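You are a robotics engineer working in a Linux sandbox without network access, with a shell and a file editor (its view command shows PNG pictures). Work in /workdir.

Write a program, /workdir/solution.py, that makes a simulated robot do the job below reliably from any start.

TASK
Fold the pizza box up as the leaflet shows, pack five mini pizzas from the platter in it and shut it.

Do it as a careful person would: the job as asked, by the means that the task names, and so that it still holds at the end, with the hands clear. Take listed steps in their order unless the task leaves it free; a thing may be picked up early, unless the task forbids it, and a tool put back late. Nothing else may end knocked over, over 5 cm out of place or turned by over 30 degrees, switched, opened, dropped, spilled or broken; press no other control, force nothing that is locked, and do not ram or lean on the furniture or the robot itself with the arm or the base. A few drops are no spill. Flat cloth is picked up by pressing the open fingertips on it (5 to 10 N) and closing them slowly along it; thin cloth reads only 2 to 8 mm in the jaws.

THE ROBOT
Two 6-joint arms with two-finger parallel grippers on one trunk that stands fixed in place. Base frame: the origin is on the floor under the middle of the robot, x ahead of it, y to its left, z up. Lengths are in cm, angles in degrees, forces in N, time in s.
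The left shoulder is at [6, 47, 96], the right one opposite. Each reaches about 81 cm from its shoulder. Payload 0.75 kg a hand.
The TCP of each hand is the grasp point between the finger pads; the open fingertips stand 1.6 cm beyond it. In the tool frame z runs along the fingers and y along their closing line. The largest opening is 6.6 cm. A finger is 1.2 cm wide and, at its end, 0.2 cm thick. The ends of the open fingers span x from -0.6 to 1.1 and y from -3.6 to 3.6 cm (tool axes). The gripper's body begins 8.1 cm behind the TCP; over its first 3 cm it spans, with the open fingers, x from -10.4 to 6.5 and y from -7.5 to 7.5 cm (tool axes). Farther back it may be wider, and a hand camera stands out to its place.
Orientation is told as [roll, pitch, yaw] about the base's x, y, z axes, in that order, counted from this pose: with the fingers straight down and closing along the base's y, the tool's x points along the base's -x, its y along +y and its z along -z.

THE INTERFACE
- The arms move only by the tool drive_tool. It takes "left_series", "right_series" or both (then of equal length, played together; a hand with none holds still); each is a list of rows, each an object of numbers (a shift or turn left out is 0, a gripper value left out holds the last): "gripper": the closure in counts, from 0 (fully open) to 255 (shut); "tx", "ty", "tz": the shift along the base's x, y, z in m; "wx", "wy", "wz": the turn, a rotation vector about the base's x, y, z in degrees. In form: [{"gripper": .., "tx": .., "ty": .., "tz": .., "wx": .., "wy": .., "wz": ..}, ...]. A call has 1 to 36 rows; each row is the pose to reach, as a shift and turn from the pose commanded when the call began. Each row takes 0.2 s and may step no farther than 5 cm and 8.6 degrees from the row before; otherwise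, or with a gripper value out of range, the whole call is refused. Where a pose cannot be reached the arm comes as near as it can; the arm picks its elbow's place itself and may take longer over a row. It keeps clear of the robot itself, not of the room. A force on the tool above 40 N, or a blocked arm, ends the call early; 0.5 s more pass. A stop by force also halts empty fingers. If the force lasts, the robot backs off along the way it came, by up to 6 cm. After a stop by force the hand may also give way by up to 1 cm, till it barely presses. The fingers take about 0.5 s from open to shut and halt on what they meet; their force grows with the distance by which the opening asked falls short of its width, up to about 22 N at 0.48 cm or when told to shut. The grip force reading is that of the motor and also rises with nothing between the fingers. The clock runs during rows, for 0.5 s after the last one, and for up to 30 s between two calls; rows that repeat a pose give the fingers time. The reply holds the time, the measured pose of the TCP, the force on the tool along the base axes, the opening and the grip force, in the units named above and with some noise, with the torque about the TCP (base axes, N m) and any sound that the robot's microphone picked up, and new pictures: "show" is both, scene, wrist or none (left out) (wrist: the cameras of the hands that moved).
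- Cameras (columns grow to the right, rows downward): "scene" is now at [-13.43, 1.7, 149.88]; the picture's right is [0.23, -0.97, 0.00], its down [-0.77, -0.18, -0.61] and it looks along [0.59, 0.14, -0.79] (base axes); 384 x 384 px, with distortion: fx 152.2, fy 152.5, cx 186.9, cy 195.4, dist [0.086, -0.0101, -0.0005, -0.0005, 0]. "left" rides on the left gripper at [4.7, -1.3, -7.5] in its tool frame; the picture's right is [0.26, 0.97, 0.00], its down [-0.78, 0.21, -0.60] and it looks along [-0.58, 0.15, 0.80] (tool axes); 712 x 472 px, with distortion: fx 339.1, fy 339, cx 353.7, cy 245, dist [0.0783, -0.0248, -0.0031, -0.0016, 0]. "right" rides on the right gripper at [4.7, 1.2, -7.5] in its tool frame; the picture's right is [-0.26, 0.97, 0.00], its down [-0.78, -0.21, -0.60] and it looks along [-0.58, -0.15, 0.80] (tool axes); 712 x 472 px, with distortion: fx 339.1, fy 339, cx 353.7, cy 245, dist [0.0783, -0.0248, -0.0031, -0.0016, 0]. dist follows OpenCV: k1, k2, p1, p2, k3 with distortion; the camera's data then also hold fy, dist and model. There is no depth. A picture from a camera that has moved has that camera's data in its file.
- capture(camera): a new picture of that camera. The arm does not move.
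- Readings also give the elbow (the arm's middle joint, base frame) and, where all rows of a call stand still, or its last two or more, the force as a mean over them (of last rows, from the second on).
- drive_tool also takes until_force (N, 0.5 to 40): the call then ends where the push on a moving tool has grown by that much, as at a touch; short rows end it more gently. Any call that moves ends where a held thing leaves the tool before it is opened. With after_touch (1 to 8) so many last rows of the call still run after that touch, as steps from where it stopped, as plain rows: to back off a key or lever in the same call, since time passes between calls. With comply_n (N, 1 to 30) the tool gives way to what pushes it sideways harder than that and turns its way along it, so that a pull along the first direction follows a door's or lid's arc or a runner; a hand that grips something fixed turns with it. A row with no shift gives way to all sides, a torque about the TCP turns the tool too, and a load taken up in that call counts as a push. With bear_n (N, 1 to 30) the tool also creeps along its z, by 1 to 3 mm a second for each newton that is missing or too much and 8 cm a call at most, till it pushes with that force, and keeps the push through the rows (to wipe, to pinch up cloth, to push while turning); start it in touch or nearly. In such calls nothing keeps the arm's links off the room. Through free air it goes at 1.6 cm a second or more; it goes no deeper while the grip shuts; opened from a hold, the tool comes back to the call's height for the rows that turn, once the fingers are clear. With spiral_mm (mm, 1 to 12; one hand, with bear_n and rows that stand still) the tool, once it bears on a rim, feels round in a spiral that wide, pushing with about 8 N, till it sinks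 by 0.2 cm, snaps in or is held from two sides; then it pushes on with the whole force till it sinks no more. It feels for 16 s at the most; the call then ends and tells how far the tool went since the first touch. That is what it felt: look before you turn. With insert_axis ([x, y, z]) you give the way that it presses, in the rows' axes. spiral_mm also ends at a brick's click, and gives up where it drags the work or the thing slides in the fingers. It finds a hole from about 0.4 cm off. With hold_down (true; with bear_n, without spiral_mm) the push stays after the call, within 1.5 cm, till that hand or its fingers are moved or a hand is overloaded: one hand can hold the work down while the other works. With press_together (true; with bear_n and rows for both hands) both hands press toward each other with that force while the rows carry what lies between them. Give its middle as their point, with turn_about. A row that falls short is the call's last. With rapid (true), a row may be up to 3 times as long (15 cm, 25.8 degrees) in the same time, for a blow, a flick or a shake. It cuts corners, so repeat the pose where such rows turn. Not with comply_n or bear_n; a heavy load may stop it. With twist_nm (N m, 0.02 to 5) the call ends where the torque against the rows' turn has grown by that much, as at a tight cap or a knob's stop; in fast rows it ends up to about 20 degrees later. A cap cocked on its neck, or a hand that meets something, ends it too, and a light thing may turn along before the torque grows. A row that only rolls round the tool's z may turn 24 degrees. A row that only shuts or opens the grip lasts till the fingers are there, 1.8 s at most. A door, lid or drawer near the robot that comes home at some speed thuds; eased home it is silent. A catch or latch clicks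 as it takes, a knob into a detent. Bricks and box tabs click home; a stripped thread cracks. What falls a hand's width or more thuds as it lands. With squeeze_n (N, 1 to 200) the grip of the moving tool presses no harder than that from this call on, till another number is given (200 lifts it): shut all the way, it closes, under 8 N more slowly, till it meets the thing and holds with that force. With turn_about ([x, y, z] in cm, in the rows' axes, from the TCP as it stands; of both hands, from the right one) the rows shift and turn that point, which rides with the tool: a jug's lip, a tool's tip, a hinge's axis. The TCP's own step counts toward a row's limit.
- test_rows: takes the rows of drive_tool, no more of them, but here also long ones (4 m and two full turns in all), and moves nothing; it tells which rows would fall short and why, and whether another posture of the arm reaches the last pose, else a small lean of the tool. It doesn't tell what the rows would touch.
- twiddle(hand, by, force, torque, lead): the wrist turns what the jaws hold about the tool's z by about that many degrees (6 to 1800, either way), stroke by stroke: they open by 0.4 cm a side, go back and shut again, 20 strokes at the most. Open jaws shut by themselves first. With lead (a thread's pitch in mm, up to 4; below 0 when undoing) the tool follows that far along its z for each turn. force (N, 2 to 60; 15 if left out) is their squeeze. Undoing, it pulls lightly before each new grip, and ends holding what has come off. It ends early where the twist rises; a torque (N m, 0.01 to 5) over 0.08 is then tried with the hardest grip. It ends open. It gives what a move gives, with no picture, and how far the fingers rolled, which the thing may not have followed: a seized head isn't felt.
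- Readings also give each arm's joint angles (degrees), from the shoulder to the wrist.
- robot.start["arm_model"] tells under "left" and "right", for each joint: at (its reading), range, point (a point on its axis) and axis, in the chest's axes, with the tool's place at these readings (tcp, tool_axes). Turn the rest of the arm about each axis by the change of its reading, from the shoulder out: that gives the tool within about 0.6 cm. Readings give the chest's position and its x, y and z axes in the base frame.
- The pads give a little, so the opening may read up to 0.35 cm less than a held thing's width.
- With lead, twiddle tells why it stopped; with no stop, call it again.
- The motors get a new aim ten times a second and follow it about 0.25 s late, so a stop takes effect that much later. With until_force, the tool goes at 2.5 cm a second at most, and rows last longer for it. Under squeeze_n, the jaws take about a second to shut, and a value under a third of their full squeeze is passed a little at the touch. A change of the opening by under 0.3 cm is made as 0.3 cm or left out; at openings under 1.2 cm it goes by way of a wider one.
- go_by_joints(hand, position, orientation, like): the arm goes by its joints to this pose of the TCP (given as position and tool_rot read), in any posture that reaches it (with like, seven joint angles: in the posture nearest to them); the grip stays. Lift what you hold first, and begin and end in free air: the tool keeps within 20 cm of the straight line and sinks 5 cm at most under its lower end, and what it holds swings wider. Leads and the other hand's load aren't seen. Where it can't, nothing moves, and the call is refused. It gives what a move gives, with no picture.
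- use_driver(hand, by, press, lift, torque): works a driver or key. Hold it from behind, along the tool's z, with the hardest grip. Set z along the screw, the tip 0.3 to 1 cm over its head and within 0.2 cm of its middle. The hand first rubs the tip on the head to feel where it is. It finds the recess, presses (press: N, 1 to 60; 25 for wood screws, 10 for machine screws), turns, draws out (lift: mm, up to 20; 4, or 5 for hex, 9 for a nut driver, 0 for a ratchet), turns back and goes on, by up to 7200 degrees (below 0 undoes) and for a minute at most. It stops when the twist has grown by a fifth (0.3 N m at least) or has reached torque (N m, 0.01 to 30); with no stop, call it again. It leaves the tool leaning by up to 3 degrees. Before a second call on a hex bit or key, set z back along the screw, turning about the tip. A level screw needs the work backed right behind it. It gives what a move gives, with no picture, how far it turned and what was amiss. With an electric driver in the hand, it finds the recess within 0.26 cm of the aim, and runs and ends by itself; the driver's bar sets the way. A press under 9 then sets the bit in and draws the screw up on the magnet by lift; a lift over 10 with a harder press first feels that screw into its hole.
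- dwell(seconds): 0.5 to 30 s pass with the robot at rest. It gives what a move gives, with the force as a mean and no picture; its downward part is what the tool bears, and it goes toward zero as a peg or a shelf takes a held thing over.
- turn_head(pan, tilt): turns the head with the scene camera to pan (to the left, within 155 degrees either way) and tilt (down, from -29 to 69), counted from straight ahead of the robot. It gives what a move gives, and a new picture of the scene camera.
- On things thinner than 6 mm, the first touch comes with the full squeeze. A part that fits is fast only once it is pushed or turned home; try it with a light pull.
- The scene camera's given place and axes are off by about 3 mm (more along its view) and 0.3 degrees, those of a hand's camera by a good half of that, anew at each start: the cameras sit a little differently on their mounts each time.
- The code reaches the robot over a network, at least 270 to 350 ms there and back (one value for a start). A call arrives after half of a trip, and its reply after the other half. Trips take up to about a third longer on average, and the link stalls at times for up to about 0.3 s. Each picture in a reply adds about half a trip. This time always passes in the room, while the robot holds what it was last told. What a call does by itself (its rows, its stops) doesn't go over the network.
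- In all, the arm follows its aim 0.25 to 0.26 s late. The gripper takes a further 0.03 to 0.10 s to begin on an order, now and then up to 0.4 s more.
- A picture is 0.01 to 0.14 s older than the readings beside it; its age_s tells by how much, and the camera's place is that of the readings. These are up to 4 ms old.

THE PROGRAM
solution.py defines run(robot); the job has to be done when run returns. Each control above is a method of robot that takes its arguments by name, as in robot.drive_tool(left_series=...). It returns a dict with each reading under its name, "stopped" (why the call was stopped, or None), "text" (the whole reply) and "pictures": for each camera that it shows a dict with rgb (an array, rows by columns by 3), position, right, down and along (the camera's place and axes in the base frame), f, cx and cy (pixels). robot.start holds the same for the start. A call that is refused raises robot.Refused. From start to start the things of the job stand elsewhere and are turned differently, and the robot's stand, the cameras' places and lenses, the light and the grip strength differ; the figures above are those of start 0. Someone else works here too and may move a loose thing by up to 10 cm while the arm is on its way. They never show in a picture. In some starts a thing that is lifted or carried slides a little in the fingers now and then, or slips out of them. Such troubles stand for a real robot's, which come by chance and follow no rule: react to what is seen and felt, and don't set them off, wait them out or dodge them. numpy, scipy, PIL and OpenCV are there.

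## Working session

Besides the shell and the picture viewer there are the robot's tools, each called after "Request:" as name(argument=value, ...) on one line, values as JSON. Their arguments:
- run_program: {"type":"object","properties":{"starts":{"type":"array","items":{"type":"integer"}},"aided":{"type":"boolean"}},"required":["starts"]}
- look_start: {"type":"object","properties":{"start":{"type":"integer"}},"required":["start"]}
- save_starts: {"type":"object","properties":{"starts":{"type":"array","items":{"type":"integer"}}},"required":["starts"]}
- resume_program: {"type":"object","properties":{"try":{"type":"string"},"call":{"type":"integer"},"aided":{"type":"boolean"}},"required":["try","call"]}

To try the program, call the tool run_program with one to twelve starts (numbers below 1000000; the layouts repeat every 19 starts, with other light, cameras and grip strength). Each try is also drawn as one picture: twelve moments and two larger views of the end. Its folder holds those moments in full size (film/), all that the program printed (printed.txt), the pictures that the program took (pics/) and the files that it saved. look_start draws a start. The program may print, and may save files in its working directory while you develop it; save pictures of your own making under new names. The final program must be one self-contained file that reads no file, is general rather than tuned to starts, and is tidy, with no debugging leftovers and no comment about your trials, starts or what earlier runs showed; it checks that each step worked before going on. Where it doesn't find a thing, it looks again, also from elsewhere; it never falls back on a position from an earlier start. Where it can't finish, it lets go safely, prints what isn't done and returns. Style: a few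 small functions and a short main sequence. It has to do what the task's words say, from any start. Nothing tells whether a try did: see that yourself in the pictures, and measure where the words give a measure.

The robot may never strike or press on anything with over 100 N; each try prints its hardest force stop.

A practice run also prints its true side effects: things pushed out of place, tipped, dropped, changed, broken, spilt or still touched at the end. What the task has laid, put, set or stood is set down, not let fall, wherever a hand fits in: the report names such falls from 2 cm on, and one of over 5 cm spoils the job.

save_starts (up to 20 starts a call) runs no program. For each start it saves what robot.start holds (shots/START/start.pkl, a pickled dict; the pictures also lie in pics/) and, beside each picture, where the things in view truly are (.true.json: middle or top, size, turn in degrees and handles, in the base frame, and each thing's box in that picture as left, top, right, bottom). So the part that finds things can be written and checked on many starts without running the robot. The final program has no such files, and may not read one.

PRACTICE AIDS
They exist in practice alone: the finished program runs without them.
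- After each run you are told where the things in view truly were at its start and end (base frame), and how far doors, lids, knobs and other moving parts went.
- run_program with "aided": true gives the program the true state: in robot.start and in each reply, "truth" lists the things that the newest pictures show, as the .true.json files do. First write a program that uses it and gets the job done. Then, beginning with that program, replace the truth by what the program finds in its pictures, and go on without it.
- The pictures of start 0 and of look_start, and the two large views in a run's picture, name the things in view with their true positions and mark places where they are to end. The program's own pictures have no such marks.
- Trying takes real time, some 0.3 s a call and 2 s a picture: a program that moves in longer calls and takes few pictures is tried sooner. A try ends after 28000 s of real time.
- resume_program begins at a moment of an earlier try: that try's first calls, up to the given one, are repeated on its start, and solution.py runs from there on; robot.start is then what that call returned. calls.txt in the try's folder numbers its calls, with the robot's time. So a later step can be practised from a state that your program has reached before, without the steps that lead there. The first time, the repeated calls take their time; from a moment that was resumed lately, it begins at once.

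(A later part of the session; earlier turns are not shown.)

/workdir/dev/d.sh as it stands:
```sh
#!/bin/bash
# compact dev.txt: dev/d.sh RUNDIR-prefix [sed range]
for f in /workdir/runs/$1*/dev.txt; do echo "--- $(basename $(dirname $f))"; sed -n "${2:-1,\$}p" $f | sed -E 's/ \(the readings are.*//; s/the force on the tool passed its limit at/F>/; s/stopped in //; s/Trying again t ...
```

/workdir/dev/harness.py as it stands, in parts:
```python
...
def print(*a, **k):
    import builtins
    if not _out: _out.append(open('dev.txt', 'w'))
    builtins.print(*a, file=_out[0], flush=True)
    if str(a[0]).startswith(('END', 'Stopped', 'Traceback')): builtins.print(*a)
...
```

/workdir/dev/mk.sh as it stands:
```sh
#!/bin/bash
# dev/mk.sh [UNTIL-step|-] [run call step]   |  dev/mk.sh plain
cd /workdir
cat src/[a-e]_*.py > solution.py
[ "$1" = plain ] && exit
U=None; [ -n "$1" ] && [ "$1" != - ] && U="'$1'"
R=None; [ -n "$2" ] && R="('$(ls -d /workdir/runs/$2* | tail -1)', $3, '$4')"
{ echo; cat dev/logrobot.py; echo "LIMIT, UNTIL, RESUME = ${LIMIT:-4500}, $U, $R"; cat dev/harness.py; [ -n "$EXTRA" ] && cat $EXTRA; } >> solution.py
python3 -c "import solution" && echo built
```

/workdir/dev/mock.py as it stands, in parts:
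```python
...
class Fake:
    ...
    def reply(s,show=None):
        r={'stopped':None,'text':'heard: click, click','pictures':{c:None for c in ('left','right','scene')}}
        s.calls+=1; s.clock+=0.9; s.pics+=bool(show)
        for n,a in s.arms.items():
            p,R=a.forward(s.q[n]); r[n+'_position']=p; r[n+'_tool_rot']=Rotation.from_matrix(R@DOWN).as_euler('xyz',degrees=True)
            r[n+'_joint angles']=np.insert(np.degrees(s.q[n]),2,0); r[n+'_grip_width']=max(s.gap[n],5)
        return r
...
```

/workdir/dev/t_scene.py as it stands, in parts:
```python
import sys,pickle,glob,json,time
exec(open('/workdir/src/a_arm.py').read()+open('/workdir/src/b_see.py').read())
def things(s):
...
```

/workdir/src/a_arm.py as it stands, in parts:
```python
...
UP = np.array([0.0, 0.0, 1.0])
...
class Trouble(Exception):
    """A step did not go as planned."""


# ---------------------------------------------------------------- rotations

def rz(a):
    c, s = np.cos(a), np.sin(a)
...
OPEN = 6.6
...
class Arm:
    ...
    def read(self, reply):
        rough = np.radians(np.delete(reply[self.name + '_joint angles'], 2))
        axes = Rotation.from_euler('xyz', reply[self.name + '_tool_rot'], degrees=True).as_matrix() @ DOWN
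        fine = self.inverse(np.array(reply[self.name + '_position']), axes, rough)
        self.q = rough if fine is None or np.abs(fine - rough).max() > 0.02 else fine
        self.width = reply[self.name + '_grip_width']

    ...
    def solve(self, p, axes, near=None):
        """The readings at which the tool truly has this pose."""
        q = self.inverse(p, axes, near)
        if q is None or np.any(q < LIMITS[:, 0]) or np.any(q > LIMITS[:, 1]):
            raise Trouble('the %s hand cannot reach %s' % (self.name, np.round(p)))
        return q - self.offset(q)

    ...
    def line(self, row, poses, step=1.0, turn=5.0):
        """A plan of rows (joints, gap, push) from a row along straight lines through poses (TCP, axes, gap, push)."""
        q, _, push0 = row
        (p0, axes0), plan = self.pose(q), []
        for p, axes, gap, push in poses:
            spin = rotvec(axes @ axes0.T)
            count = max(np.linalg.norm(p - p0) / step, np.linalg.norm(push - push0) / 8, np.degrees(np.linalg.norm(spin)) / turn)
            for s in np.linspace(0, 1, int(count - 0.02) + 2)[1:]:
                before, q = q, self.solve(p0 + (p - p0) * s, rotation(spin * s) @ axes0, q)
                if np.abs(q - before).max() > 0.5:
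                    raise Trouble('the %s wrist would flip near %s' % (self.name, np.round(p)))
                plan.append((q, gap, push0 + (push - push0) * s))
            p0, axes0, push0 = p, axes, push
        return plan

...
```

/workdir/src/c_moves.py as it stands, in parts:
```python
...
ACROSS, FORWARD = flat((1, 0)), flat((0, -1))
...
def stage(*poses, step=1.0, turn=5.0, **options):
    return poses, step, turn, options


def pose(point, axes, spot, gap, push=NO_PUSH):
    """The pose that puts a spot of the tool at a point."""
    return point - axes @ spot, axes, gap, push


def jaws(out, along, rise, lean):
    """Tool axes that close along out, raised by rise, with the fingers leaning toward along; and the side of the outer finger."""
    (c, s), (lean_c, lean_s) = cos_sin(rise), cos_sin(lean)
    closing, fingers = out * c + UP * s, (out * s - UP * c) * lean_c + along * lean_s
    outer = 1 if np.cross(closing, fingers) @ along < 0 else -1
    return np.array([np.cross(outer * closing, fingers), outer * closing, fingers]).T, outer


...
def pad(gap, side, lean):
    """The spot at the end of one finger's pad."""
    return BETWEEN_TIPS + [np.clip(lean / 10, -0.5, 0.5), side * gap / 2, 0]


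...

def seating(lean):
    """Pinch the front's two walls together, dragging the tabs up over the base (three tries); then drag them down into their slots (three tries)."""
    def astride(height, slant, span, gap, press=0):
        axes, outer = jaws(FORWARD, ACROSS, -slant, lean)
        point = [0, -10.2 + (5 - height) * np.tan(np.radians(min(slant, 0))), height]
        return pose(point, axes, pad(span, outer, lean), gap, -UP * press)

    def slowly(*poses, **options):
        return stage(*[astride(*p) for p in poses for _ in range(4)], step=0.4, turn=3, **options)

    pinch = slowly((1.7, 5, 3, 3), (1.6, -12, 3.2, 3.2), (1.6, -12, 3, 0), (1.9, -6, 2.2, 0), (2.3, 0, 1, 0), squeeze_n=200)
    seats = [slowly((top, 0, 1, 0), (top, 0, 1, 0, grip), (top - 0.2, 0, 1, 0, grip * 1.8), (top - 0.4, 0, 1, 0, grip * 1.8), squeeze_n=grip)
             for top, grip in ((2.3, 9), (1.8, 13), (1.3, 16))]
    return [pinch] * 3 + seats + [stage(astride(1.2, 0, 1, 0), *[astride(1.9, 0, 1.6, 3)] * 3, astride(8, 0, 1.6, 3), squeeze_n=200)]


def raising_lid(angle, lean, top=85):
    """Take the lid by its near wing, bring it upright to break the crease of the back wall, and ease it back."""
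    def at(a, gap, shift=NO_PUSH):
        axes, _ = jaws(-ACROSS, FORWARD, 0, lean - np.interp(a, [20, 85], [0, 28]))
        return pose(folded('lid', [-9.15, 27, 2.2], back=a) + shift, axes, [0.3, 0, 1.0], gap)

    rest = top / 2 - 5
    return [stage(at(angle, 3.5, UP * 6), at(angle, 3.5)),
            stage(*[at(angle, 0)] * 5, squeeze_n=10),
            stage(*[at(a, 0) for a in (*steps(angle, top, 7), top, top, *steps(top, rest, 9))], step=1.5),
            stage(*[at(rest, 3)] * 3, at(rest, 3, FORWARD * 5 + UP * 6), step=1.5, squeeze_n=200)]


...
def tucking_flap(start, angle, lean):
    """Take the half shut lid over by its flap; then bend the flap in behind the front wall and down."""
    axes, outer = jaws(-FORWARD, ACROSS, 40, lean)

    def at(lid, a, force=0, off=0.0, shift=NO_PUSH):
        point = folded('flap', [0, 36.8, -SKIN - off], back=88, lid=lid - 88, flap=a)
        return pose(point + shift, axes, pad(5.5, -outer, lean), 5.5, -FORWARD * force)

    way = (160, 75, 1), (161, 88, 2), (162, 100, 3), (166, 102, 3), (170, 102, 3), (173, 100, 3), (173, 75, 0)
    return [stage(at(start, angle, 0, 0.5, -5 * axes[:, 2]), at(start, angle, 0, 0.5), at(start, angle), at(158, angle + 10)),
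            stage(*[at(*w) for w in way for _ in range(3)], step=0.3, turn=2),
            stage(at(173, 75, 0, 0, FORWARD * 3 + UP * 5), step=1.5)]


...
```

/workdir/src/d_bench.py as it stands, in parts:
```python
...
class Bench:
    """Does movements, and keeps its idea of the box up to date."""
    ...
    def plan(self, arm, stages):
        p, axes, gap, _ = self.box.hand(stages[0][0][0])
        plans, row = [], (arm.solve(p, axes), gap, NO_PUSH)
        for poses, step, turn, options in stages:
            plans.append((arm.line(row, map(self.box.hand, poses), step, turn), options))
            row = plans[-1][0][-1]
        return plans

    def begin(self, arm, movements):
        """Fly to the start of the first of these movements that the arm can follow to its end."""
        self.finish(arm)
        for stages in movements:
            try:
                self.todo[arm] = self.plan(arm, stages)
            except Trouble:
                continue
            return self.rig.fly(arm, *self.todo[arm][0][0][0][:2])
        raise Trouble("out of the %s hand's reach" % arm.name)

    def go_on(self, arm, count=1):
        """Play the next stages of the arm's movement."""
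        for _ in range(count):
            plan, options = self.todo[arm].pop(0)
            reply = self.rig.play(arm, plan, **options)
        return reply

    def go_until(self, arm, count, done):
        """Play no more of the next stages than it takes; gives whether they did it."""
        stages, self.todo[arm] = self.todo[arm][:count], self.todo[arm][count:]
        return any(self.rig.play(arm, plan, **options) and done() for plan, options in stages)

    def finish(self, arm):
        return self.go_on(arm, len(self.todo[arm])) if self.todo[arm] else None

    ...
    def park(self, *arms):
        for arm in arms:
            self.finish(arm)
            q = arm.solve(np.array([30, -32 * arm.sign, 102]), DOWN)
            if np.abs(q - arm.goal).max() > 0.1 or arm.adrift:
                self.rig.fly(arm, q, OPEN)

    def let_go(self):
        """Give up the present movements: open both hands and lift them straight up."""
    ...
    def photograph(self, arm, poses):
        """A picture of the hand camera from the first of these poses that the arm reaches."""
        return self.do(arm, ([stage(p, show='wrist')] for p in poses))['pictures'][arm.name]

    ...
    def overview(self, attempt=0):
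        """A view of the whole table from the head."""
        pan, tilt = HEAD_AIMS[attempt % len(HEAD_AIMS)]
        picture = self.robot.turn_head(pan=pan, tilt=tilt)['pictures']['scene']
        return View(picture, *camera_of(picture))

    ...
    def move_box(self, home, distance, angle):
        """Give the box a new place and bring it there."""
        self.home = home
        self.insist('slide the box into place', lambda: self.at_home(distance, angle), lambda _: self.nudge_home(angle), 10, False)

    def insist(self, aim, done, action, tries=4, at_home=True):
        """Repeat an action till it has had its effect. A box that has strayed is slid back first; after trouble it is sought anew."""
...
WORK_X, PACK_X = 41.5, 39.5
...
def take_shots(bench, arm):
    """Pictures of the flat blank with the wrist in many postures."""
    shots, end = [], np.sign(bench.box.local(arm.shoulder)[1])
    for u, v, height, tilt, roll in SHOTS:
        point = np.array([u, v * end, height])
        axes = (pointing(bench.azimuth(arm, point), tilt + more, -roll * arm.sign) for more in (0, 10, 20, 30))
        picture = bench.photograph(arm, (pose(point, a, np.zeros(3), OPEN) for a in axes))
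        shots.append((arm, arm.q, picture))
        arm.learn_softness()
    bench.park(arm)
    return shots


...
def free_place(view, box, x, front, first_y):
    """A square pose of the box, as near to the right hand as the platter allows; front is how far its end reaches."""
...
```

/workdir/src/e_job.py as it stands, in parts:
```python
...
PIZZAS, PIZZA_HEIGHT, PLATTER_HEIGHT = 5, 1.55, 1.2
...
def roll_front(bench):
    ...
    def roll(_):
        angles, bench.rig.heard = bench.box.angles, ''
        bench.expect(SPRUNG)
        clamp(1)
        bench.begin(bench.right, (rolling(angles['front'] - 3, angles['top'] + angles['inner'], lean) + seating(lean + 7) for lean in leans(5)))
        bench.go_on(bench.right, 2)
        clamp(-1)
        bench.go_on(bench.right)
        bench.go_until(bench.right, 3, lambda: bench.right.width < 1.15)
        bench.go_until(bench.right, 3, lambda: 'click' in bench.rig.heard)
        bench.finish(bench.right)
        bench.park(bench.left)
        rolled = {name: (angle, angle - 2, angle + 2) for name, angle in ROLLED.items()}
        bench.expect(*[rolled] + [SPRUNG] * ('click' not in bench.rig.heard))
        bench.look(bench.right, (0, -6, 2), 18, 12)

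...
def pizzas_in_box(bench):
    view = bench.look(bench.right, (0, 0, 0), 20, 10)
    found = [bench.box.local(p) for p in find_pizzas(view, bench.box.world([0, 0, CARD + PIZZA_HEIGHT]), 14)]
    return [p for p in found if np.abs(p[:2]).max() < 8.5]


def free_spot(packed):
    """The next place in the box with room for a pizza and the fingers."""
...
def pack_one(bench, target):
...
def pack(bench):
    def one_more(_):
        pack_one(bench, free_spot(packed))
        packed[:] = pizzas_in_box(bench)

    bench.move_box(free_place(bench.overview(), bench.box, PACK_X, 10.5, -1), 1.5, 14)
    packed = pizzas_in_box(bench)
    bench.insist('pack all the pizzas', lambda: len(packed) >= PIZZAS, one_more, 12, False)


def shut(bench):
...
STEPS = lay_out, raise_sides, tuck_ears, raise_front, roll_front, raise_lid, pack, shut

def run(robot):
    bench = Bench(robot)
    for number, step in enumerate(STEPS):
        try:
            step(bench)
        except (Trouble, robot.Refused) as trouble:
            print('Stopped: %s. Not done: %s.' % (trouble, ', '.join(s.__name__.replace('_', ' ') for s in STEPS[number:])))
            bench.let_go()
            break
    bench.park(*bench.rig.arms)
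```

```bash
cd /workdir
python3 - <<'EOF'
s=open('src/c_moves.py').read()
new='''def seating(lean):
    """Pinch the front's two walls together, which drags the tabs over the base; then let the pads draw them slowly down into their slots.

    Too hard a grip binds the inner wall on the ears and too light a one slips, so there are several tries.
    """
    def astride(height, slant=0, span=1, gap=0, press=0):
        axes, outer = jaws(FORWARD, ACROSS, -slant, lean)
        point = [0, -10.2 + (5 - height) * np.tan(np.radians(min(slant, 0))), height]
        return pose(point, axes, pad(span, outer, lean), gap, -UP * press)

    stages = []
    for height, grip in ((2.6, 9), (2.3, 7.5), (3.0, 12), (2.3, 6), (2.3, 9.5)):
        pinch = (1.7, 5, 3, 3), (1.6, -12, 3.2, 3.2), (1.6, -12, 3, 0), (1.9, -6, 2.2, 0), (height,)
        push = *np.linspace((height, 0), (height, grip * 2.1), 18), *np.linspace((height, grip * 2.1), (height - 0.4, grip * 2.1), 30)
        stages += [stage(*[astride(*p) for p in pinch for _ in range(4)], step=0.4, turn=3, squeeze_n=200),
                   stage(*[astride(height)] * 3, *[astride(h, press=force) for h, force in push], squeeze_n=grip)]
    return stages + [stage(astride(2.2), *[astride(2.2, 0, 1.6, 3)] * 3, astride(8, 0, 1.6, 3), squeeze_n=200)]


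'''
i,j=s.index('def seating('),s.index('def raising_lid')
s=s[:i]+new+s[j:]
open('src/c_moves.py','w').write(s)
s=open('src/e_job.py').read()
s=s.replace('''        bench.go_on(bench.right)
        bench.go_until(bench.right, 3, lambda: bench.right.width < 1.15)
        bench.go_until(bench.right, 3, lambda: 'click' in bench.rig.heard)
        bench.finish(bench.right)
''','''        bench.go_until(bench.right, lambda: 'click' in bench.rig.heard)
''')
open('src/e_job.py','w').write(s)
s=open('src/d_bench.py').read()
i,j=s.index('    def go_until'),s.index('    def finish')
s=s[:i]+'''    def go_until(self, arm, done):
        """Play no more stages than it takes, and then the last one."""
        for _ in self.todo[arm][:-1]:
            if not done():
                self.go_on(arm)
        del self.todo[arm][:-1]
        self.finish(arm)

'''+s[j:]
open('src/d_bench.py','w').write(s)
EOF
sed -n 60,140p dev/mock.py
```

```text
        s.q[hand]=q-s.bench.rig.arms[hand=='right'].lead(q)
        return s.reply()
    def turn_head(s,**kw): return s.reply(True)
def main(n,verbose=True,jitter=(0,0,0)):
    global View, calibrate, free_place, find_box, pizzas_in_box, next_pizza, close_sight
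    start=pickle.load(open('/workdir/shots/%d/start.pkl'%n,'rb'))
    import json
    things=json.load(open('/workdir/shots/%d/pics/000_scene.true.json'%n))['things']
    tb=[t for t in things if t['name']=='pizza box'][0]; pizzas=[np.array(t['centre']) for t in things if t['name']=='mini pizza']
    for c in ('left','right'):
        for t in json.load(open('/workdir/shots/%d/pics/000_%s.true.json'%(n,c)))['things']:
            if t['name']=='mini pizza' and all(np.linalg.norm(p-t['centre'])>1 for p in pizzas): pizzas.append(np.array(t['centre']))
    robot=Fake(start); bench=Bench(robot); robot.bench=bench; packed=[]
    def report(what,flight):
        tr,robot.trace=robot.trace,[]
        if not tr: return
        hh=min(apart(arm_balls(bench.left,q['left'],g['left']),arm_balls(bench.right,q['right'],g['right'])) for _,q,g in tr)
        name=tr[0][0]; arm=bench.rig.arms[name=='right']
        balls=[arm_balls(arm,q[name],g[name]) for _,q,g in tr]
        bc=min((box_clear(bench.box,B if flight else B[10:]) for B in balls),key=lambda x:x[0])
        low=min((B[(0 if flight else 10):,2]-B[(0 if flight else 10):,3]).min() for B in balls)-74
        deck=min(np.min(np.hypot(np.maximum(B[:,0]-17,0),np.maximum(B[:,2]-83.3,0))-B[:,3]) for B in balls)
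        flag=('HANDS ' if hh<1.5 else '')+('BOX ' if bc[0]<(1 if flight else 0.3) else '')+('LOW ' if low<(3 if flight else 1) else '')+('DECK ' if deck<1.5 else '')
        q=np.degrees([t[1][name] for t in tr])
        if verbose or flag: print('  %-5s %-28s rows %3d hands %5.1f box %5.1f %-14s low %4.1f deck %4.1f q5 %4.0f..%4.0f q3>%3.0f %s'%(name,what,len(tr),hh,bc[0],bc[1],low,deck,q[:,4].min(),q[:,4].max(),q[:,2].min(),flag))
    def caller():
        return '/'.join([f.name for f in traceback.extract_stack() if f.filename.endswith(('d_bench.py','e_job.py')) and f.name not in ('<lambda>','insist','do','begin','go_on','finish','photograph','view')][-2:])
    fly0,play0=bench.rig.fly,bench.rig.play; state={'fly':False}
    def fly(arm,q,gap):
        state['fly']=True; fly0(arm,q,gap); state['fly']=False; report('fly '+caller(),True)
    def play(arm,plan,**o):
        for q,g,_ in plan: robot.trace.append((arm.name,{a.name:(q if a is arm else a.goal) for a in bench.rig.arms},{a.name:(g if a is arm else a.gap) for a in bench.rig.arms}))
        r=play0(arm,plan,**o)
        if not state['fly']: report(caller(),False)
        return r
    bench.rig.fly,bench.rig.play=fly,play
    begin0=bench.begin
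    def begin(arm,movements):
        k=[0]
        def counted():
            for m in movements:
                k[0]+=1; yield m
        r=begin0(arm,counted())
        if k[0]>1: print('        (choice %d) %s'%(k[0],caller()))
        return r
    bench.begin=begin
    class View:
        def __init__(s,*a): pass
    Arm.camera=lambda s,p,q:(None,None)
    bench.overview=lambda attempt=0: robot.turn_head()
    def look(arm,target,distance=18,tilt=20):
        # the world changes first
        bench.box=bench.guessed(bench.guesses[0]); bench.guesses=[{}]
        a=bench.box.angles
        for e in ('back ear+','back ear-'): pass
        bench.view(arm,np.array(target,float),distance,tilt)
    bench.look=look
    find_box=lambda view,box,yaws,within: Box([*tb['centre'][:2],74],tb['yaw']) if within>50 else bench.box
    def calibrate(bench,arms):
        for arm in arms: take_shots(bench,arm)
    free_place=lambda view,box,x,front,y: Box([x+jitter[0],y+1+jitter[1],74],jitter[2],box.angles)
    def pizzas_in_box(bench):
        bench.look(bench.right,(0,0,0),20,10); return list(packed)
    def next_pizza(bench):
        return bench.box.local(pizzas[len(packed)%len(pizzas)])
    def close_sight(bench,source,movements):
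        bench.begin(bench.right,movements); bench.todo[bench.right]=[]; return source,True
    global pack_one
    if not hasattr(main,'pack0'): main.pack0=pack_one
    def pack_one(bench,target): main.pack0(bench,target); packed.append(target)
    for step in STEPS:
        if verbose: print(step.__name__, 'calls',robot.calls,'clock',round(robot.clock),'pics',robot.pics)
        try: step(bench)
        except Trouble as t: print('TROUBLE',n,step.__name__,t); return
    bench.park(*bench.rig.arms)
    print(n,'done calls',robot.calls,'clock',round(robot.clock),'pics',robot.pics,{k:round(v) for k,v in bench.box.angles.items()} if verbose else '')
if __name__=='__main__':
    if sys.argv[1]=='-v': main(int(sys.argv[2]))
    else:
        for n in sys.argv[1:]: print('start',n); main(int(n),False)
```

```bash
cd /workdir; sed -i "s/max(s.gap\[n\],5)/max(s.gap[n]+0.6,5)/" dev/mock.py; python3 - <<'EOF'
s=open('src/d_bench.py').read()
s=s.replace('''        picture = bench.photograph(arm, (pose(point, a, np.zeros(3), OPEN) for a in axes))
        shots.append((arm, arm.q, picture))
''','''        try:
            picture = bench.photograph(arm, (pose(point, a, np.zeros(3), OPEN) for a in axes))
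        except OutOfReach:
            continue
        shots.append((arm, arm.q, picture))
''')
s=s.replace('''        raise Trouble("out of the %s hand's reach" % arm.name)''','''        raise OutOfReach("out of the %s hand's reach" % arm.name)''')
s=s.replace('''                self.todo[arm] = self.plan(arm, stages)
            except Trouble:''','''                self.todo[arm] = self.plan(arm, stages)
            except OutOfReach:''')
open('src/d_bench.py','w').write(s)
s=open('src/a_arm.py').read()
s=s.replace('''    """A step did not go as planned."""
''','''    """A step did not go as planned."""


class OutOfReach(Trouble):
    """An arm cannot follow a movement."""
''')
s=s.replace("raise Trouble('the %s hand cannot reach","raise OutOfReach('the %s hand cannot reach").replace("raise Trouble('the %s wrist would flip","raise OutOfReach('the %s wrist would flip")
open('src/a_arm.py','w').write(s)
s=open('src/e_job.py').read()
s=s.replace('''    def one_more(_):
        pack_one(bench, free_spot(packed))
        packed[:] = pizzas_in_box(bench)

    bench.move_box(free_place(bench.overview(), bench.box, PACK_X, 10.5, -1), 1.5, 14)
    packed = pizzas_in_box(bench)
    bench.insist('pack all the pizzas', lambda: len(packed) >= PIZZAS, one_more, 12, False)
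''','''    def one_more(_):
        packed[:] = pizzas_in_box(bench)
        if len(packed) < PIZZAS:
            pack_one(bench, free_spot(packed))

    packed = []
    bench.move_box(free_place(bench.overview(), bench.box, PACK_X, 10.5, -1), 1.5, 14)
    bench.insist('pack all the pizzas', lambda: len(packed) >= PIZZAS, one_more, 14, False)
''')
i=s.index('def run(robot)')
s=s[:i]+'''def run(robot):
    bench, left_to_do = Bench(robot), list(STEPS)
    try:
        while left_to_do:
            left_to_do[0](bench)
            del left_to_do[0]
        bench.park(*bench.rig.arms)
    except (Trouble, robot.Refused) as trouble:
        print('Stopped: %s. Not done: %s.' % (trouble, ', '.join(step.__name__.replace('_', ' ') for step in left_to_do) or 'clearing the hands'))
        bench.let_go()
'''
open('src/e_job.py','w').write(s)
EOF
python3 dev/mock.py 12 2 9 2>&1 | tail -40
```

```text
start 12
        (choice 2) one_more/pack_one
        (choice 2) one_more/pack_one
  right fly shut/once                rows  13 hands   8.3 box  -0.3 lid/0          low 11.8 deck 17.1 q5   31..  35 q3>100 BOX 
12 done calls 293 clock 848 pics 47 
start 2
        (choice 2) one_more/pack_one
        (choice 2) one_more/pack_one
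  right fly shut/once                rows  13 hands   8.3 box  -0.3 lid/0          low 11.8 deck 17.3 q5   32..  36 q3> 99 BOX 
2 done calls 309 clock 894 pics 50 
start 9
        (choice 2) nudge_home/swing
        (choice 2) one_more/pack_one
        (choice 2) one_more/pack_one
  right one_more/pack_one            rows   7 hands  59.0 box  23.0 side-/8        low  9.2 deck  1.2 q5   10..  26 q3>156 DECK 
  right one_more/pack_one            rows   6 hands  60.5 box  23.0 side-/8        low  9.2 deck  1.2 q5   10..  10 q3>158 DECK 
  right fly shut/once                rows  13 hands   8.3 box  -0.3 lid/0          low 11.8 deck 17.3 q5   32..  36 q3> 99 BOX 
9 done calls 309 clock 902 pics 50 
```

```bash
cd /workdir; sed -i 's/at(start, angle, 0, 0.5, -5 \* axes\[:, 2\])/at(start, angle, 0, 0.5, FORWARD * 3 - 6 * axes[:, 2]), at(start, angle, 0, 0.5, -3 * axes[:, 2])/' src/c_moves.py; python3 dev/mock.py 12 | tail -3; LIMIT=2700 dev/mk.sh -
```

```text
        (choice 2) one_more/pack_one
  right fly shut/once                rows  13 hands   8.3 box  -0.3 lid/0          low 11.8 deck 17.1 q5   31..  35 q3>100 BOX 
12 done calls 293 clock 849 pics 47 
built
```

Request:
run_program(starts=[12,2,13,6], aided=true)

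```text
start 12: the program ran to its end; ended at 1002 s after 343 calls; force stops 0; side effects: none; picture: runs/051_start12/film.png
truly, at the start (base frame, cm): pizza box middle [40.1, 6.6, 74.1], turned -1.0 degrees; mini pizza middle [35.9, -25.5, 76.0], turned -84.0 degrees; pizza box inside top [40.1, 6.8, 74.3], turned -1.0 degrees; mini pizza middle [43.7, -29.0, 76.0], turned 136.0 degrees; mini pizza middle [28.6, -31.5, 76.0], turned -14.0 degrees; mini pizza middle [44.2, -38.4, 76.0], turned 66.0 degrees; mini pizza middle [36.4, -35.0, 76.0], turned -154.0 degrees; pizza box left front ear middle [27.9, -5.9, 74.1], turned to -0.0 degrees (shut 90.0, open 0.0); pizza box left side middle [28.1, 6.8, 74.1], turned to 0.0 degrees (shut 90.0, open 0.0); pizza box front wall middle [39.9, -6.0, 74.1], turned to -0.0 degrees (shut 90.0, open 0.0); pizza box wall top middle [39.9, -8.7, 74.1], turned to -0.0 degrees (shut 90.0, open 0.0); pizza box inner wall middle [39.9, -11.4, 74.1], turned to 0.0 degrees (shut 90.0, open 0.0); pizza box left back ear middle [28.3, 19.3, 74.1], turned to 0.0 degrees (shut 90.0, open 0.0); pizza box right front ear middle [52.0, -6.3, 74.1], turned to -0.0 degrees (shut 90.0, open 0.0); pizza box back wall middle [40.3, 19.2, 74.1], turned to -0.0 degrees (shut 90.0, open 0.0); pizza box right side middle [52.2, 6.4, 74.1], turned to 0.0 degrees (shut 90.0, open 0.0)
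truly, at the end (base frame, cm): pizza box middle [39.2, -1.1, 74.1], turned -4.0 degrees; pizza box inside top [39.2, -0.9, 74.3], turned -4.0 degrees; platter middle [38.1, -31.1, 74.6], turned 66.0 degrees; pizza box wall top middle [38.5, -10.9, 79.0], turned to 79.9 degrees (shut 90.0, open 0.0); pizza box left back ear middle [32.9, 9.1, 76.5], turned to 89.8 degrees (shut 90.0, open 0.0); pizza box front wall middle [38.5, -11.3, 76.6], turned to 89.5 degrees (shut 90.0, open 0.0); pizza box inner wall middle [38.6, -10.6, 76.7], turned to 99.2 degrees (shut 90.0, open 0.0); pizza box lid flap middle [38.6, -10.1, 76.5], turned to 85.8 degrees (shut 90.0, open 0.0); pizza box back wall middle [39.8, 9.1, 76.6], turned to 87.5 degrees (shut 90.0, open 0.0); pizza box right back ear middle [46.7, 8.3, 76.6], turned to 89.8 degrees (shut 90.0, open 0.0); pizza box lid middle [39.2, -0.4, 78.7], turned to 93.9 degrees (shut 90.0, open 0.0); pizza box left side middle [29.6, -0.5, 76.6], turned to 91.4 degrees (shut 90.0, open 0.0); pizza box right lid wing middle [48.1, -1.2, 76.8], turned to 96.7 degrees (shut 90.0, open 0.0); pizza box right side middle [48.8, -1.7, 76.6], turned to 89.5 degrees (shut 90.0, open 0.0)
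truly, parts that move: pizza box left front ear turns from 90 (shut) to 0 (open) degrees: -0 at the start, -20.6 to 139.5 on the way, 89.6 at the end; pizza box left side turns from 90 (shut) to 0 (open) degrees: 0 at the start, 0 to 144.8 on the way, 91.4 at the end; pizza box front wall turns from 90 (shut) to 0 (open) degrees: -0 at the start, -0.1 to 90.6 on the way, 89.5 at the end; pizza box wall top turns from 90 (shut) to 0 (open) degrees: -0 at the start, -0 to 92.5 on the way, 79.9 at the end; pizza box inner wall turns from 90 (shut) to 0 (open) degrees: 0 at the start, 0 to 112.4 on the way, 99.2 at the end; pizza box left back ear turns from 90 (shut) to 0 (open) degrees: 0 at the start, -20.6 to 172 on the way, 89.8 at the end; pizza box right front ear turns from 90 (shut) to 0 (open) degrees: -0 at the start, -15.2 to 141.2 on the way, 89.6 at the end; pizza box back wall turns from 90 (shut) to 0 (open) degrees: -0 at the start, -0.1 to 90.5 on the way, 87.5 at the end
END [39.2 -1.1 -4. ] top 80 be- 90 front 90 inner 99 flap 86 back 88 be+ 90 wing- 90 lid 94 side- 91 wing+ 97 side+ 90

start 2: the program ran to its end; ended at 923 s after 289 calls; force stops 0; side effects: none; picture: runs/051_start2/film.png
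truly, at the start (base frame, cm): pizza box middle [36.3, 11.6, 74.1], turned -23.0 degrees; mini pizza middle [43.3, -40.2, 76.0], turned 39.0 degrees; pizza box inside top [36.4, 11.8, 74.3], turned -23.0 degrees; mini pizza middle [47.2, -31.7, 76.0], turned 109.0 degrees; mini pizza middle [41.8, -25.0, 76.0], turned -111.0 degrees; mini pizza middle [32.6, -26.9, 76.0], turned -41.0 degrees; mini pizza middle [37.9, -33.6, 76.0], turned 179.0 degrees; pizza box front wall middle [31.4, 0.1, 74.1], turned to -0.0 degrees (shut 90.0, open 0.0); pizza box wall top middle [30.3, -2.4, 74.1], turned to -0.0 degrees (shut 90.0, open 0.0); pizza box inner wall middle [29.2, -4.9, 74.1], turned to 0.0 degrees (shut 90.0, open 0.0); pizza box right front ear middle [42.4, -4.8, 74.1], turned to -0.0 degrees (shut 90.0, open 0.0); pizza box right side middle [47.4, 6.9, 74.1], turned to 0.0 degrees (shut 90.0, open 0.0); pizza box left side middle [25.2, 16.4, 74.1], turned to 0.0 degrees (shut 90.0, open 0.0); platter middle [41.2, -30.9, 74.6], turned 39.0 degrees; pizza box back wall middle [41.3, 23.2, 74.1], turned to -0.0 degrees (shut 90.0, open 0.0); pizza box right back ear middle [52.3, 18.4, 74.1], turned to 0.0 degrees (shut 90.0, open 0.0)
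truly, at the end (base frame, cm): pizza box middle [39.6, 6.2, 74.2], turned 1.0 degrees; mini pizza middle [43.3, -40.2, 76.0], turned 39.0 degrees; pizza box inside top [39.6, 6.4, 74.3], turned 1.0 degrees; mini pizza middle [47.2, -31.7, 76.0], turned 109.0 degrees; mini pizza middle [41.8, -25.0, 76.0], turned -111.0 degrees; mini pizza middle [32.6, -26.9, 76.0], turned -41.0 degrees; mini pizza middle [37.9, -33.6, 76.0], turned 179.0 degrees; pizza box lid middle [39.1, 30.9, 74.1], turned to 0.0 degrees (shut 90.0, open 0.0); pizza box left lid wing middle [28.0, 31.0, 74.2], turned to 0.4 degrees (shut 90.0, open 0.0); pizza box lid flap middle [38.9, 42.5, 74.2], turned to 0.1 degrees (shut 90.0, open 0.0); pizza box right lid wing middle [50.2, 31.4, 74.2], turned to 0.2 degrees (shut 90.0, open 0.0); pizza box back wall middle [39.3, 18.8, 74.2], turned to -0.0 degrees (shut 90.0, open 0.0); pizza box right back ear middle [46.4, 16.2, 76.6], turned to 90.5 degrees (shut 90.0, open 0.0); platter middle [41.2, -30.9, 74.6], turned 39.0 degrees; pizza box left side middle [30.0, 6.0, 76.6], turned to 91.5 degrees (shut 90.0, open 0.0); pizza box right side middle [49.3, 6.4, 76.6], turned to 88.7 degrees (shut 90.0, open 0.0)
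truly, parts that move: pizza box front wall turns from 90 (shut) to 0 (open) degrees: -0 at the start, -0.1 to 90.6 on the way, 89.5 at the end; pizza box wall top turns from 90 (shut) to 0 (open) degrees: -0 at the start, -0 to 85.3 on the way, 79.6 at the end; pizza box inner wall turns from 90 (shut) to 0 (open) degrees: 0 at the start, -1.3 to 113.1 on the way, 99.4 at the end; pizza box right front ear turns from 90 (shut) to 0 (open) degrees: -0 at the start, -5.8 to 143.4 on the way, 89.6 at the end; pizza box right side turns from 90 (shut) to 0 (open) degrees: 0 at the start, 0 to 138 on the way, 88.7 at the end; pizza box left side turns from 90 (shut) to 0 (open) degrees: 0 at the start, 0 to 145.2 on the way, 91.5 at the end; pizza box back wall turns from 90 (shut) to 0 (open) degrees: -0 at the start, -0.1 to 1.2 on the way, -0 at the end; pizza box right back ear turns from 90 (shut) to 0 (open) degrees: 0 at the start, -5.8 to 172 on the way, 90.5 at the end
Stopped: could not lift the edge of the wing+. Not done: raise lid, pack, shut.
END [39.6  6.2  1. ] lid 0 wing- 0 flap 0 wing+ 0 back -0 be- 96 be+ 90 side- 92

start 13: the program ran to its end; ended at 1094 s after 306 calls; force stops 0; side effects: none; picture: runs/051_start13/film.png
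truly, at the start (base frame, cm): pizza box middle [40.6, 9.8, 74.1], turned 18.0 degrees; mini pizza middle [59.3, -31.4, 76.0], turned 120.0 degrees; pizza box inside top [40.6, 10.0, 74.3], turned 18.0 degrees; mini pizza middle [50.6, -35.0, 76.0], turned -170.0 degrees; mini pizza middle [52.7, -25.8, 76.0], turned -100.0 degrees; mini pizza middle [44.1, -29.5, 76.0], turned -30.0 degrees; mini pizza middle [57.1, -40.5, 76.0], turned 50.0 degrees; pizza box left side middle [29.1, 6.1, 74.1], turned to 0.0 degrees (shut 90.0, open 0.0); pizza box left front ear middle [33.0, -6.0, 74.1], turned to -0.0 degrees (shut 90.0, open 0.0); pizza box front wall middle [44.4, -2.2, 74.1], turned to -0.0 degrees (shut 90.0, open 0.0); pizza box wall top middle [45.3, -4.8, 74.1], turned to -0.0 degrees (shut 90.0, open 0.0); pizza box inner wall middle [46.1, -7.3, 74.1], turned to 0.0 degrees (shut 90.0, open 0.0); pizza box left back ear middle [25.3, 18.1, 74.1], turned to 0.0 degrees (shut 90.0, open 0.0); pizza box back wall middle [36.8, 21.8, 74.1], turned to -0.0 degrees (shut 90.0, open 0.0); pizza box right side middle [52.1, 13.5, 74.1], turned to 0.0 degrees (shut 90.0, open 0.0); pizza box right front ear middle [56.0, 1.3, 74.1], turned to -0.0 degrees (shut 90.0, open 0.0)
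truly, at the end (base frame, cm): pizza box middle [39.5, 4.5, 74.2], turned -2.0 degrees; mini pizza middle [59.3, -31.4, 76.0], turned 120.0 degrees; pizza box inside top [39.5, 4.7, 74.3], turned -2.0 degrees; mini pizza middle [50.6, -35.0, 76.0], turned -170.0 degrees; mini pizza middle [52.7, -25.8, 76.0], turned -100.0 degrees; mini pizza middle [44.1, -29.5, 76.0], turned -30.0 degrees; mini pizza middle [57.1, -40.5, 76.0], turned 50.0 degrees; pizza box left lid wing middle [29.2, 29.8, 74.2], turned to 0.2 degrees (shut 90.0, open 0.0); pizza box lid middle [40.3, 29.1, 74.1], turned to 0.0 degrees (shut 90.0, open 0.0); pizza box lid flap middle [40.6, 40.7, 74.1], turned to 0.0 degrees (shut 90.0, open 0.0); pizza box back wall middle [39.9, 17.1, 74.2], turned to -0.0 degrees (shut 90.0, open 0.0); pizza box inner wall middle [38.9, -13.2, 76.1], turned to 1.8 degrees (shut 90.0, open 0.0); pizza box right back ear middle [47.7, 14.0, 77.3], turned to 90.6 degrees (shut 90.0, open 0.0); pizza box right lid wing middle [51.4, 29.1, 74.2], turned to 0.1 degrees (shut 90.0, open 0.0); pizza box wall top middle [39.0, -10.7, 75.3], turned to 4.3 degrees (shut 90.0, open 0.0); platter middle [53.3, -31.8, 74.6], turned 50.0 degrees
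truly, parts that move: pizza box left side turns from 90 (shut) to 0 (open) degrees: 0 at the start, 0 to 145.7 on the way, 75.5 at the end; pizza box left front ear turns from 90 (shut) to 0 (open) degrees: -0 at the start, -22.5 to 140.8 on the way, 72.9 at the end; pizza box front wall turns from 90 (shut) to 0 (open) degrees: -0 at the start, -0.1 to 79.7 on the way, 12.4 at the end; pizza box wall top turns from 90 (shut) to 0 (open) degrees: -0 at the start, -0 to 18.7 on the way, 4.3 at the end; pizza box inner wall turns from 90 (shut) to 0 (open) degrees: 0 at the start, -0.1 to 16.3 on the way, 1.8 at the end; pizza box left back ear turns from 90 (shut) to 0 (open) degrees: 0 at the start, -22.5 to 171.4 on the way, 89.9 at the end; pizza box back wall turns from 90 (shut) to 0 (open) degrees: -0 at the start, -0.1 to -0 on the way, -0 at the end; pizza box right side turns from 90 (shut) to 0 (open) degrees: 0 at the start, 0 to 137.1 on the way, 70.9 at the end
Stopped: could not roll the front wall. Not done: roll front, raise lid, pack, shut.
END [39.5  4.5 -2. ] wing- 0 lid 0 be- 90 flap 0 back -0 inner 2 be+ 91 wing+ 0 top 4

start 6: the program ran to its end; ended at 1022 s after 279 calls; force stops 0; side effects: none; picture: runs/051_start6/film.png
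truly, at the start (base frame, cm): pizza box middle [46.6, 15.2, 74.1], turned -12.0 degrees; mini pizza middle [50.6, -31.6, 76.0], turned -154.0 degrees; pizza box inside top [46.7, 15.4, 74.3], turned -12.0 degrees; mini pizza middle [50.1, -22.2, 76.0], turned -84.0 degrees; mini pizza middle [58.3, -35.1, 76.0], turned 66.0 degrees; mini pizza middle [42.8, -28.1, 76.0], turned -14.0 degrees; mini pizza middle [57.9, -25.7, 76.0], turned 136.0 degrees; platter middle [52.3, -27.8, 74.6], turned 66.0 degrees; pizza box left front ear middle [32.1, 5.3, 74.1], turned to -0.0 degrees (shut 90.0, open 0.0); pizza box wall top middle [43.4, 0.2, 74.1], turned to -0.0 degrees (shut 90.0, open 0.0); pizza box inner wall middle [42.8, -2.4, 74.1], turned to 0.0 degrees (shut 90.0, open 0.0); pizza box front wall middle [44.0, 2.9, 74.1], turned to -0.0 degrees (shut 90.0, open 0.0); pizza box left side middle [34.8, 17.7, 74.1], turned to 0.0 degrees (shut 90.0, open 0.0); pizza box right front ear middle [55.7, 0.2, 74.1], turned to -0.0 degrees (shut 90.0, open 0.0); pizza box left back ear middle [37.5, 30.0, 74.1], turned to 0.0 degrees (shut 90.0, open 0.0); pizza box right side middle [58.4, 12.6, 74.1], turned to 0.0 degrees (shut 90.0, open 0.0)
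truly, at the end (base frame, cm): pizza box middle [40.4, 6.1, 74.2], turned -1.0 degrees; mini pizza middle [50.6, -31.6, 76.0], turned -154.0 degrees; pizza box inside top [40.4, 6.3, 74.3], turned -1.0 degrees; mini pizza middle [50.1, -22.2, 76.0], turned -84.0 degrees; mini pizza middle [58.3, -35.1, 76.0], turned 66.0 degrees; mini pizza middle [42.8, -28.1, 76.0], turned -14.0 degrees; mini pizza middle [57.9, -25.7, 76.0], turned 136.0 degrees; pizza box left lid wing middle [29.9, 31.3, 74.2], turned to 0.3 degrees (shut 90.0, open 0.0); pizza box left back ear middle [33.1, 16.3, 77.1], turned to 86.9 degrees (shut 90.0, open 0.0); pizza box lid middle [41.0, 30.7, 74.1], turned to -0.0 degrees (shut 90.0, open 0.0); pizza box lid flap middle [41.2, 42.3, 74.2], turned to 0.0 degrees (shut 90.0, open 0.0); pizza box back wall middle [40.7, 18.7, 74.1], turned to -0.0 degrees (shut 90.0, open 0.0); pizza box right back ear middle [50.0, 15.7, 77.7], turned to 90.8 degrees (shut 90.0, open 0.0); pizza box right lid wing middle [52.1, 30.8, 74.2], turned to 0.0 degrees (shut 90.0, open 0.0); platter middle [52.3, -27.8, 74.6], turned 66.0 degrees; pizza box left side middle [30.2, 6.4, 76.5], turned to 77.7 degrees (shut 90.0, open 0.0)
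truly, parts that move: pizza box left front ear turns from 90 (shut) to 0 (open) degrees: -0 at the start, -21.7 to 139.1 on the way, 85 at the end; pizza box wall top turns from 90 (shut) to 0 (open) degrees: -0 at the start, -0 to 91.1 on the way, 64.9 at the end; pizza box inner wall turns from 90 (shut) to 0 (open) degrees: 0 at the start, -1.4 to 116.2 on the way, 87.1 at the end; pizza box front wall turns from 90 (shut) to 0 (open) degrees: -0 at the start, -0.1 to 90.5 on the way, 7.3 at the end; pizza box left side turns from 90 (shut) to 0 (open) degrees: 0 at the start, 0 to 145.3 on the way, 77.7 at the end; pizza box right front ear turns from 90 (shut) to 0 (open) degrees: -0 at the start, -4.2 to 138.9 on the way, 80.3 at the end; pizza box left back ear turns from 90 (shut) to 0 (open) degrees: 0 at the start, -21.7 to 170.9 on the way, 86.9 at the end; pizza box right side turns from 90 (shut) to 0 (open) degrees: 0 at the start, 0 to 137 on the way, 46.3 at the end
Stopped: could not roll the front wall. Not done: roll front, raise lid, pack, shut.
END [40.4  6.1 -1. ] wing- 0 be- 87 lid -0 flap 0 back -0 be+ 91 wing+ 0 side- 78
```

View /workdir/runs/051_start12/film.png

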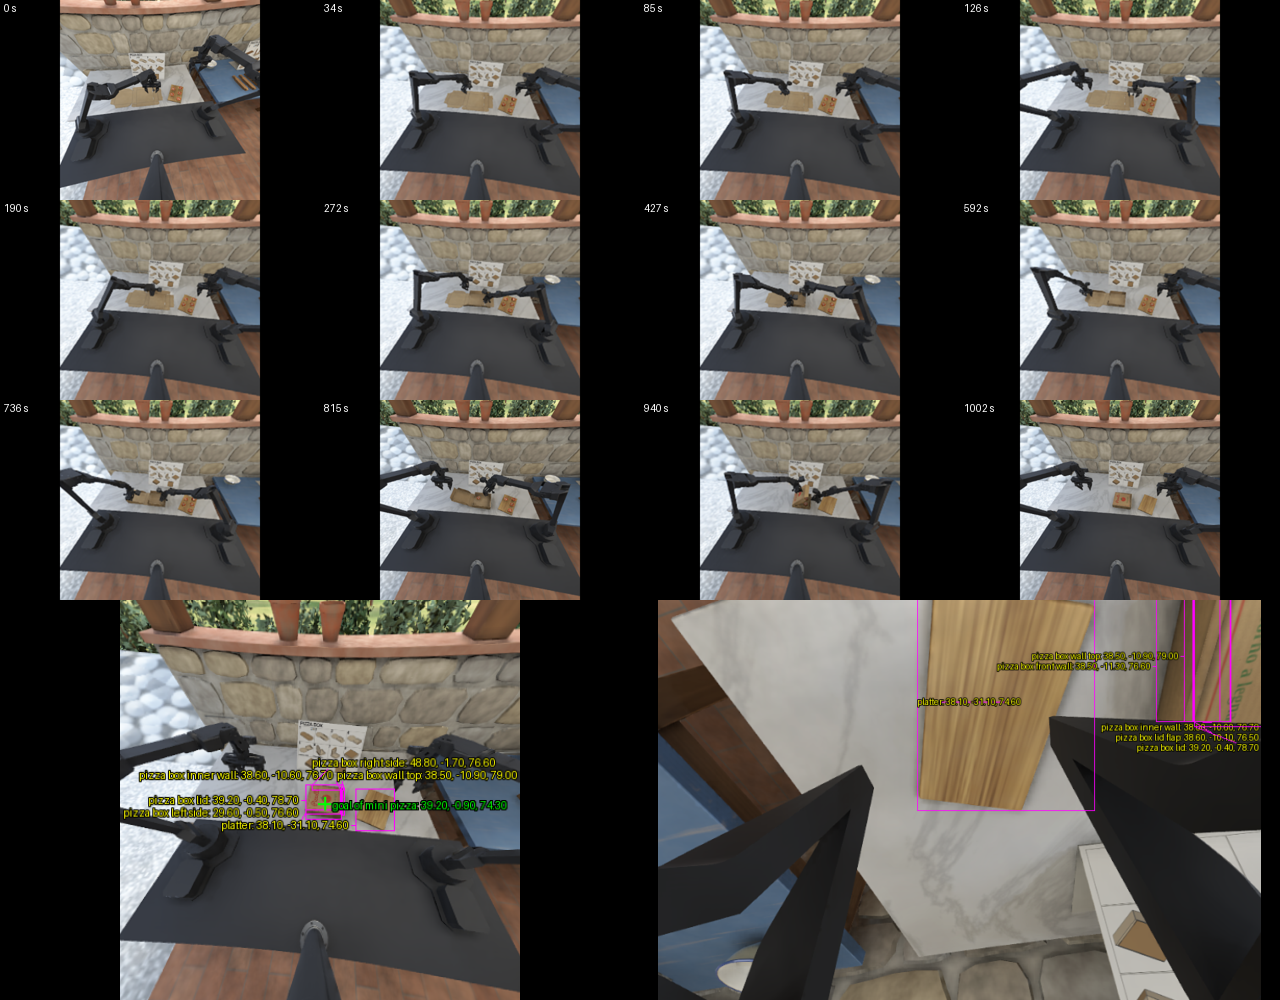

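```bash
cd /workdir; dev/d.sh 051_start12 | grep -vE "misfit|left \[|right \["
```

```text
--- 051_start12
== lay_out at #0
#5 search (41.5 6.5 0) 1.40 -.10 1.0  | 
#39 calibrated z 74.12 (40.2 7.1 -0) -.04 .54 .8  | 
#45 slide (41.5 6.0 0) .07 .57 .2 [104 .56] | 
== raise_sides at #46
#53 once (41.5 5.9 0) .04 .51 .3 [98 .69] | top -2/4 inner 7/0
#61 once (41.5 6.0 0) .07 .60 1.2 [114 .71] | side- 14/14
#68 once (41.4 6.0 0) .10 .56 .4 [57 .66] | side+ 13/14
#76 push_over (41.3 6.0 0) .05 .59 1.4 [87 .73] | top -2/4 inner 7/0 side- 75/75
#82 push_over (41.0 6.1 1) -.08 .62 .2 [52 .62] | top -2/4 inner 7/0 side+ 8/71 fe+ -7/-1 be+ -7/-0
#88 push_over (40.9 6.2 1) -.21 .68 .1 [41 .72] | top -2/4 inner 7/0 side+ 76/78
== tuck_ears at #88
#94 tuck (41.0 6.1 1) -.06 .56 .3 [59 .64] | top -2/4 inner 7/0 be+ 90/90
#102 tuck (41.1 6.1 1) .01 .61 .4 [76 .30][102 .49] | top -2/4 inner 7/0 be- 95/93
#115 tuck (41.1 6.1 2) -.03 .58 .5 [87 .16][125 .43] | top -2/4 fe- 73/72
#121 tuck (41.1 6.1 2) .01 .58 .8 [57 .83] | top -2/4 fe+ 93/73
== raise_front at #121
#127 push_over (41.0 6.1 2) -.12 .45 .7 [71 .71] | front 40/38 inner 7/2 fe+ 93/73
== roll_front at #127
  #139  heard: click, click
#145 roll (40.7 6.1 -0) -.01 .55 .8 [98 .64] | front 90/90 top 82/80 inner 99/99 side- 89/92 fe- 90/90 side+ 89/89 fe+ 90/90
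== raise_lid at #146
#153 once (40.7 5.9 0) .13 .31 .5 [54 .61] | wing+ 16/14
#160 once (40.6 5.9 1) .11 .34 .7 [56 .62] | wing+ 35/34
#167 once (40.5 6.0 1) .06 .35 1.0 [50 .65] | wing+ 84/84
#174 once (41.0 6.2 -2) -.08 .41 .4 [55 .58] | wing+ 98/98
#183 once (41.1 6.3 -2) .01 .52 .5 [50 .28][68 .57] | flap 6/14
#192 once (41.0 6.2 -2) -.05 .43 .4 [45 .28][67 .42] | flap 19/22
#201 once (41.2 6.1 -2) .10 .40 .4 [50 .25][70 .65] | flap 44/42
#210 once (41.2 5.9 -2) .09 .37 .3 [45 .22][71 .75] | flap 53/53
#217 once (41.2 5.9 -2) .09 .42 1.4 [125 .69] | wing- 10/13
#224 once (41.5 5.8 -2) .05 .40 .7 [108 .65] | wing- 33/32
#231 once (41.8 5.6 -3) .07 .38 1.2 [135 .84] | wing- 75/81
#238 once (41.5 5.8 -1) .15 .36 .9 [132 .78] | wing- 98/97
#248 lift (41.5 5.9 -1) .11 .40 1.2 [90 .77] | back 19/?
== pack at #251
#258 slide (39.2 .1 -2) .07 .64 .7 [114 .45] | wing- 98/90
#260 pizzas_in_box (39.2 -.0 -2) .09 .45 .6 [96 .38] | wing- 98/90
#271 pizzas_in_box (39.2 -.0 -3) .09 .47 .4 [108 .64] | wing- 98/90
#282 pizzas_in_box (39.2 -.0 -3) .09 .48 .4 [109 .64] | wing- 98/90
#293 pizzas_in_box (39.2 -.0 -3) .11 .47 .4 [106 .60] | wing- 98/90
#304 pizzas_in_box (39.2 -.0 -2) .11 .47 .5 [105 .55] | wing- 98/90
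#315 pizzas_in_box (39.2 -.0 -3) .09 .48 .5 [111 .59] | wing- 98/90
== shut at #315
#326 once (39.4 -.0 -3) .26 .78 .4 [43 .66][55 .16][56 .09][51 .58][36 .03][36 .05] | back 82/? lid 76/66 wing- 97/90
#341 once (39.3 -.5 -3) .15 .64 1.2 [69 .72][64 .22][47 .59] | back 90/? lid 92/94 wing- 97/90
END [39.2 -1.1 -4. ] top 80 be- 90 front 90 inner 99 flap 86 back 88 be+ 90 wing- 90 lid 94 side- 91 wing+ 97 side+ 90
```

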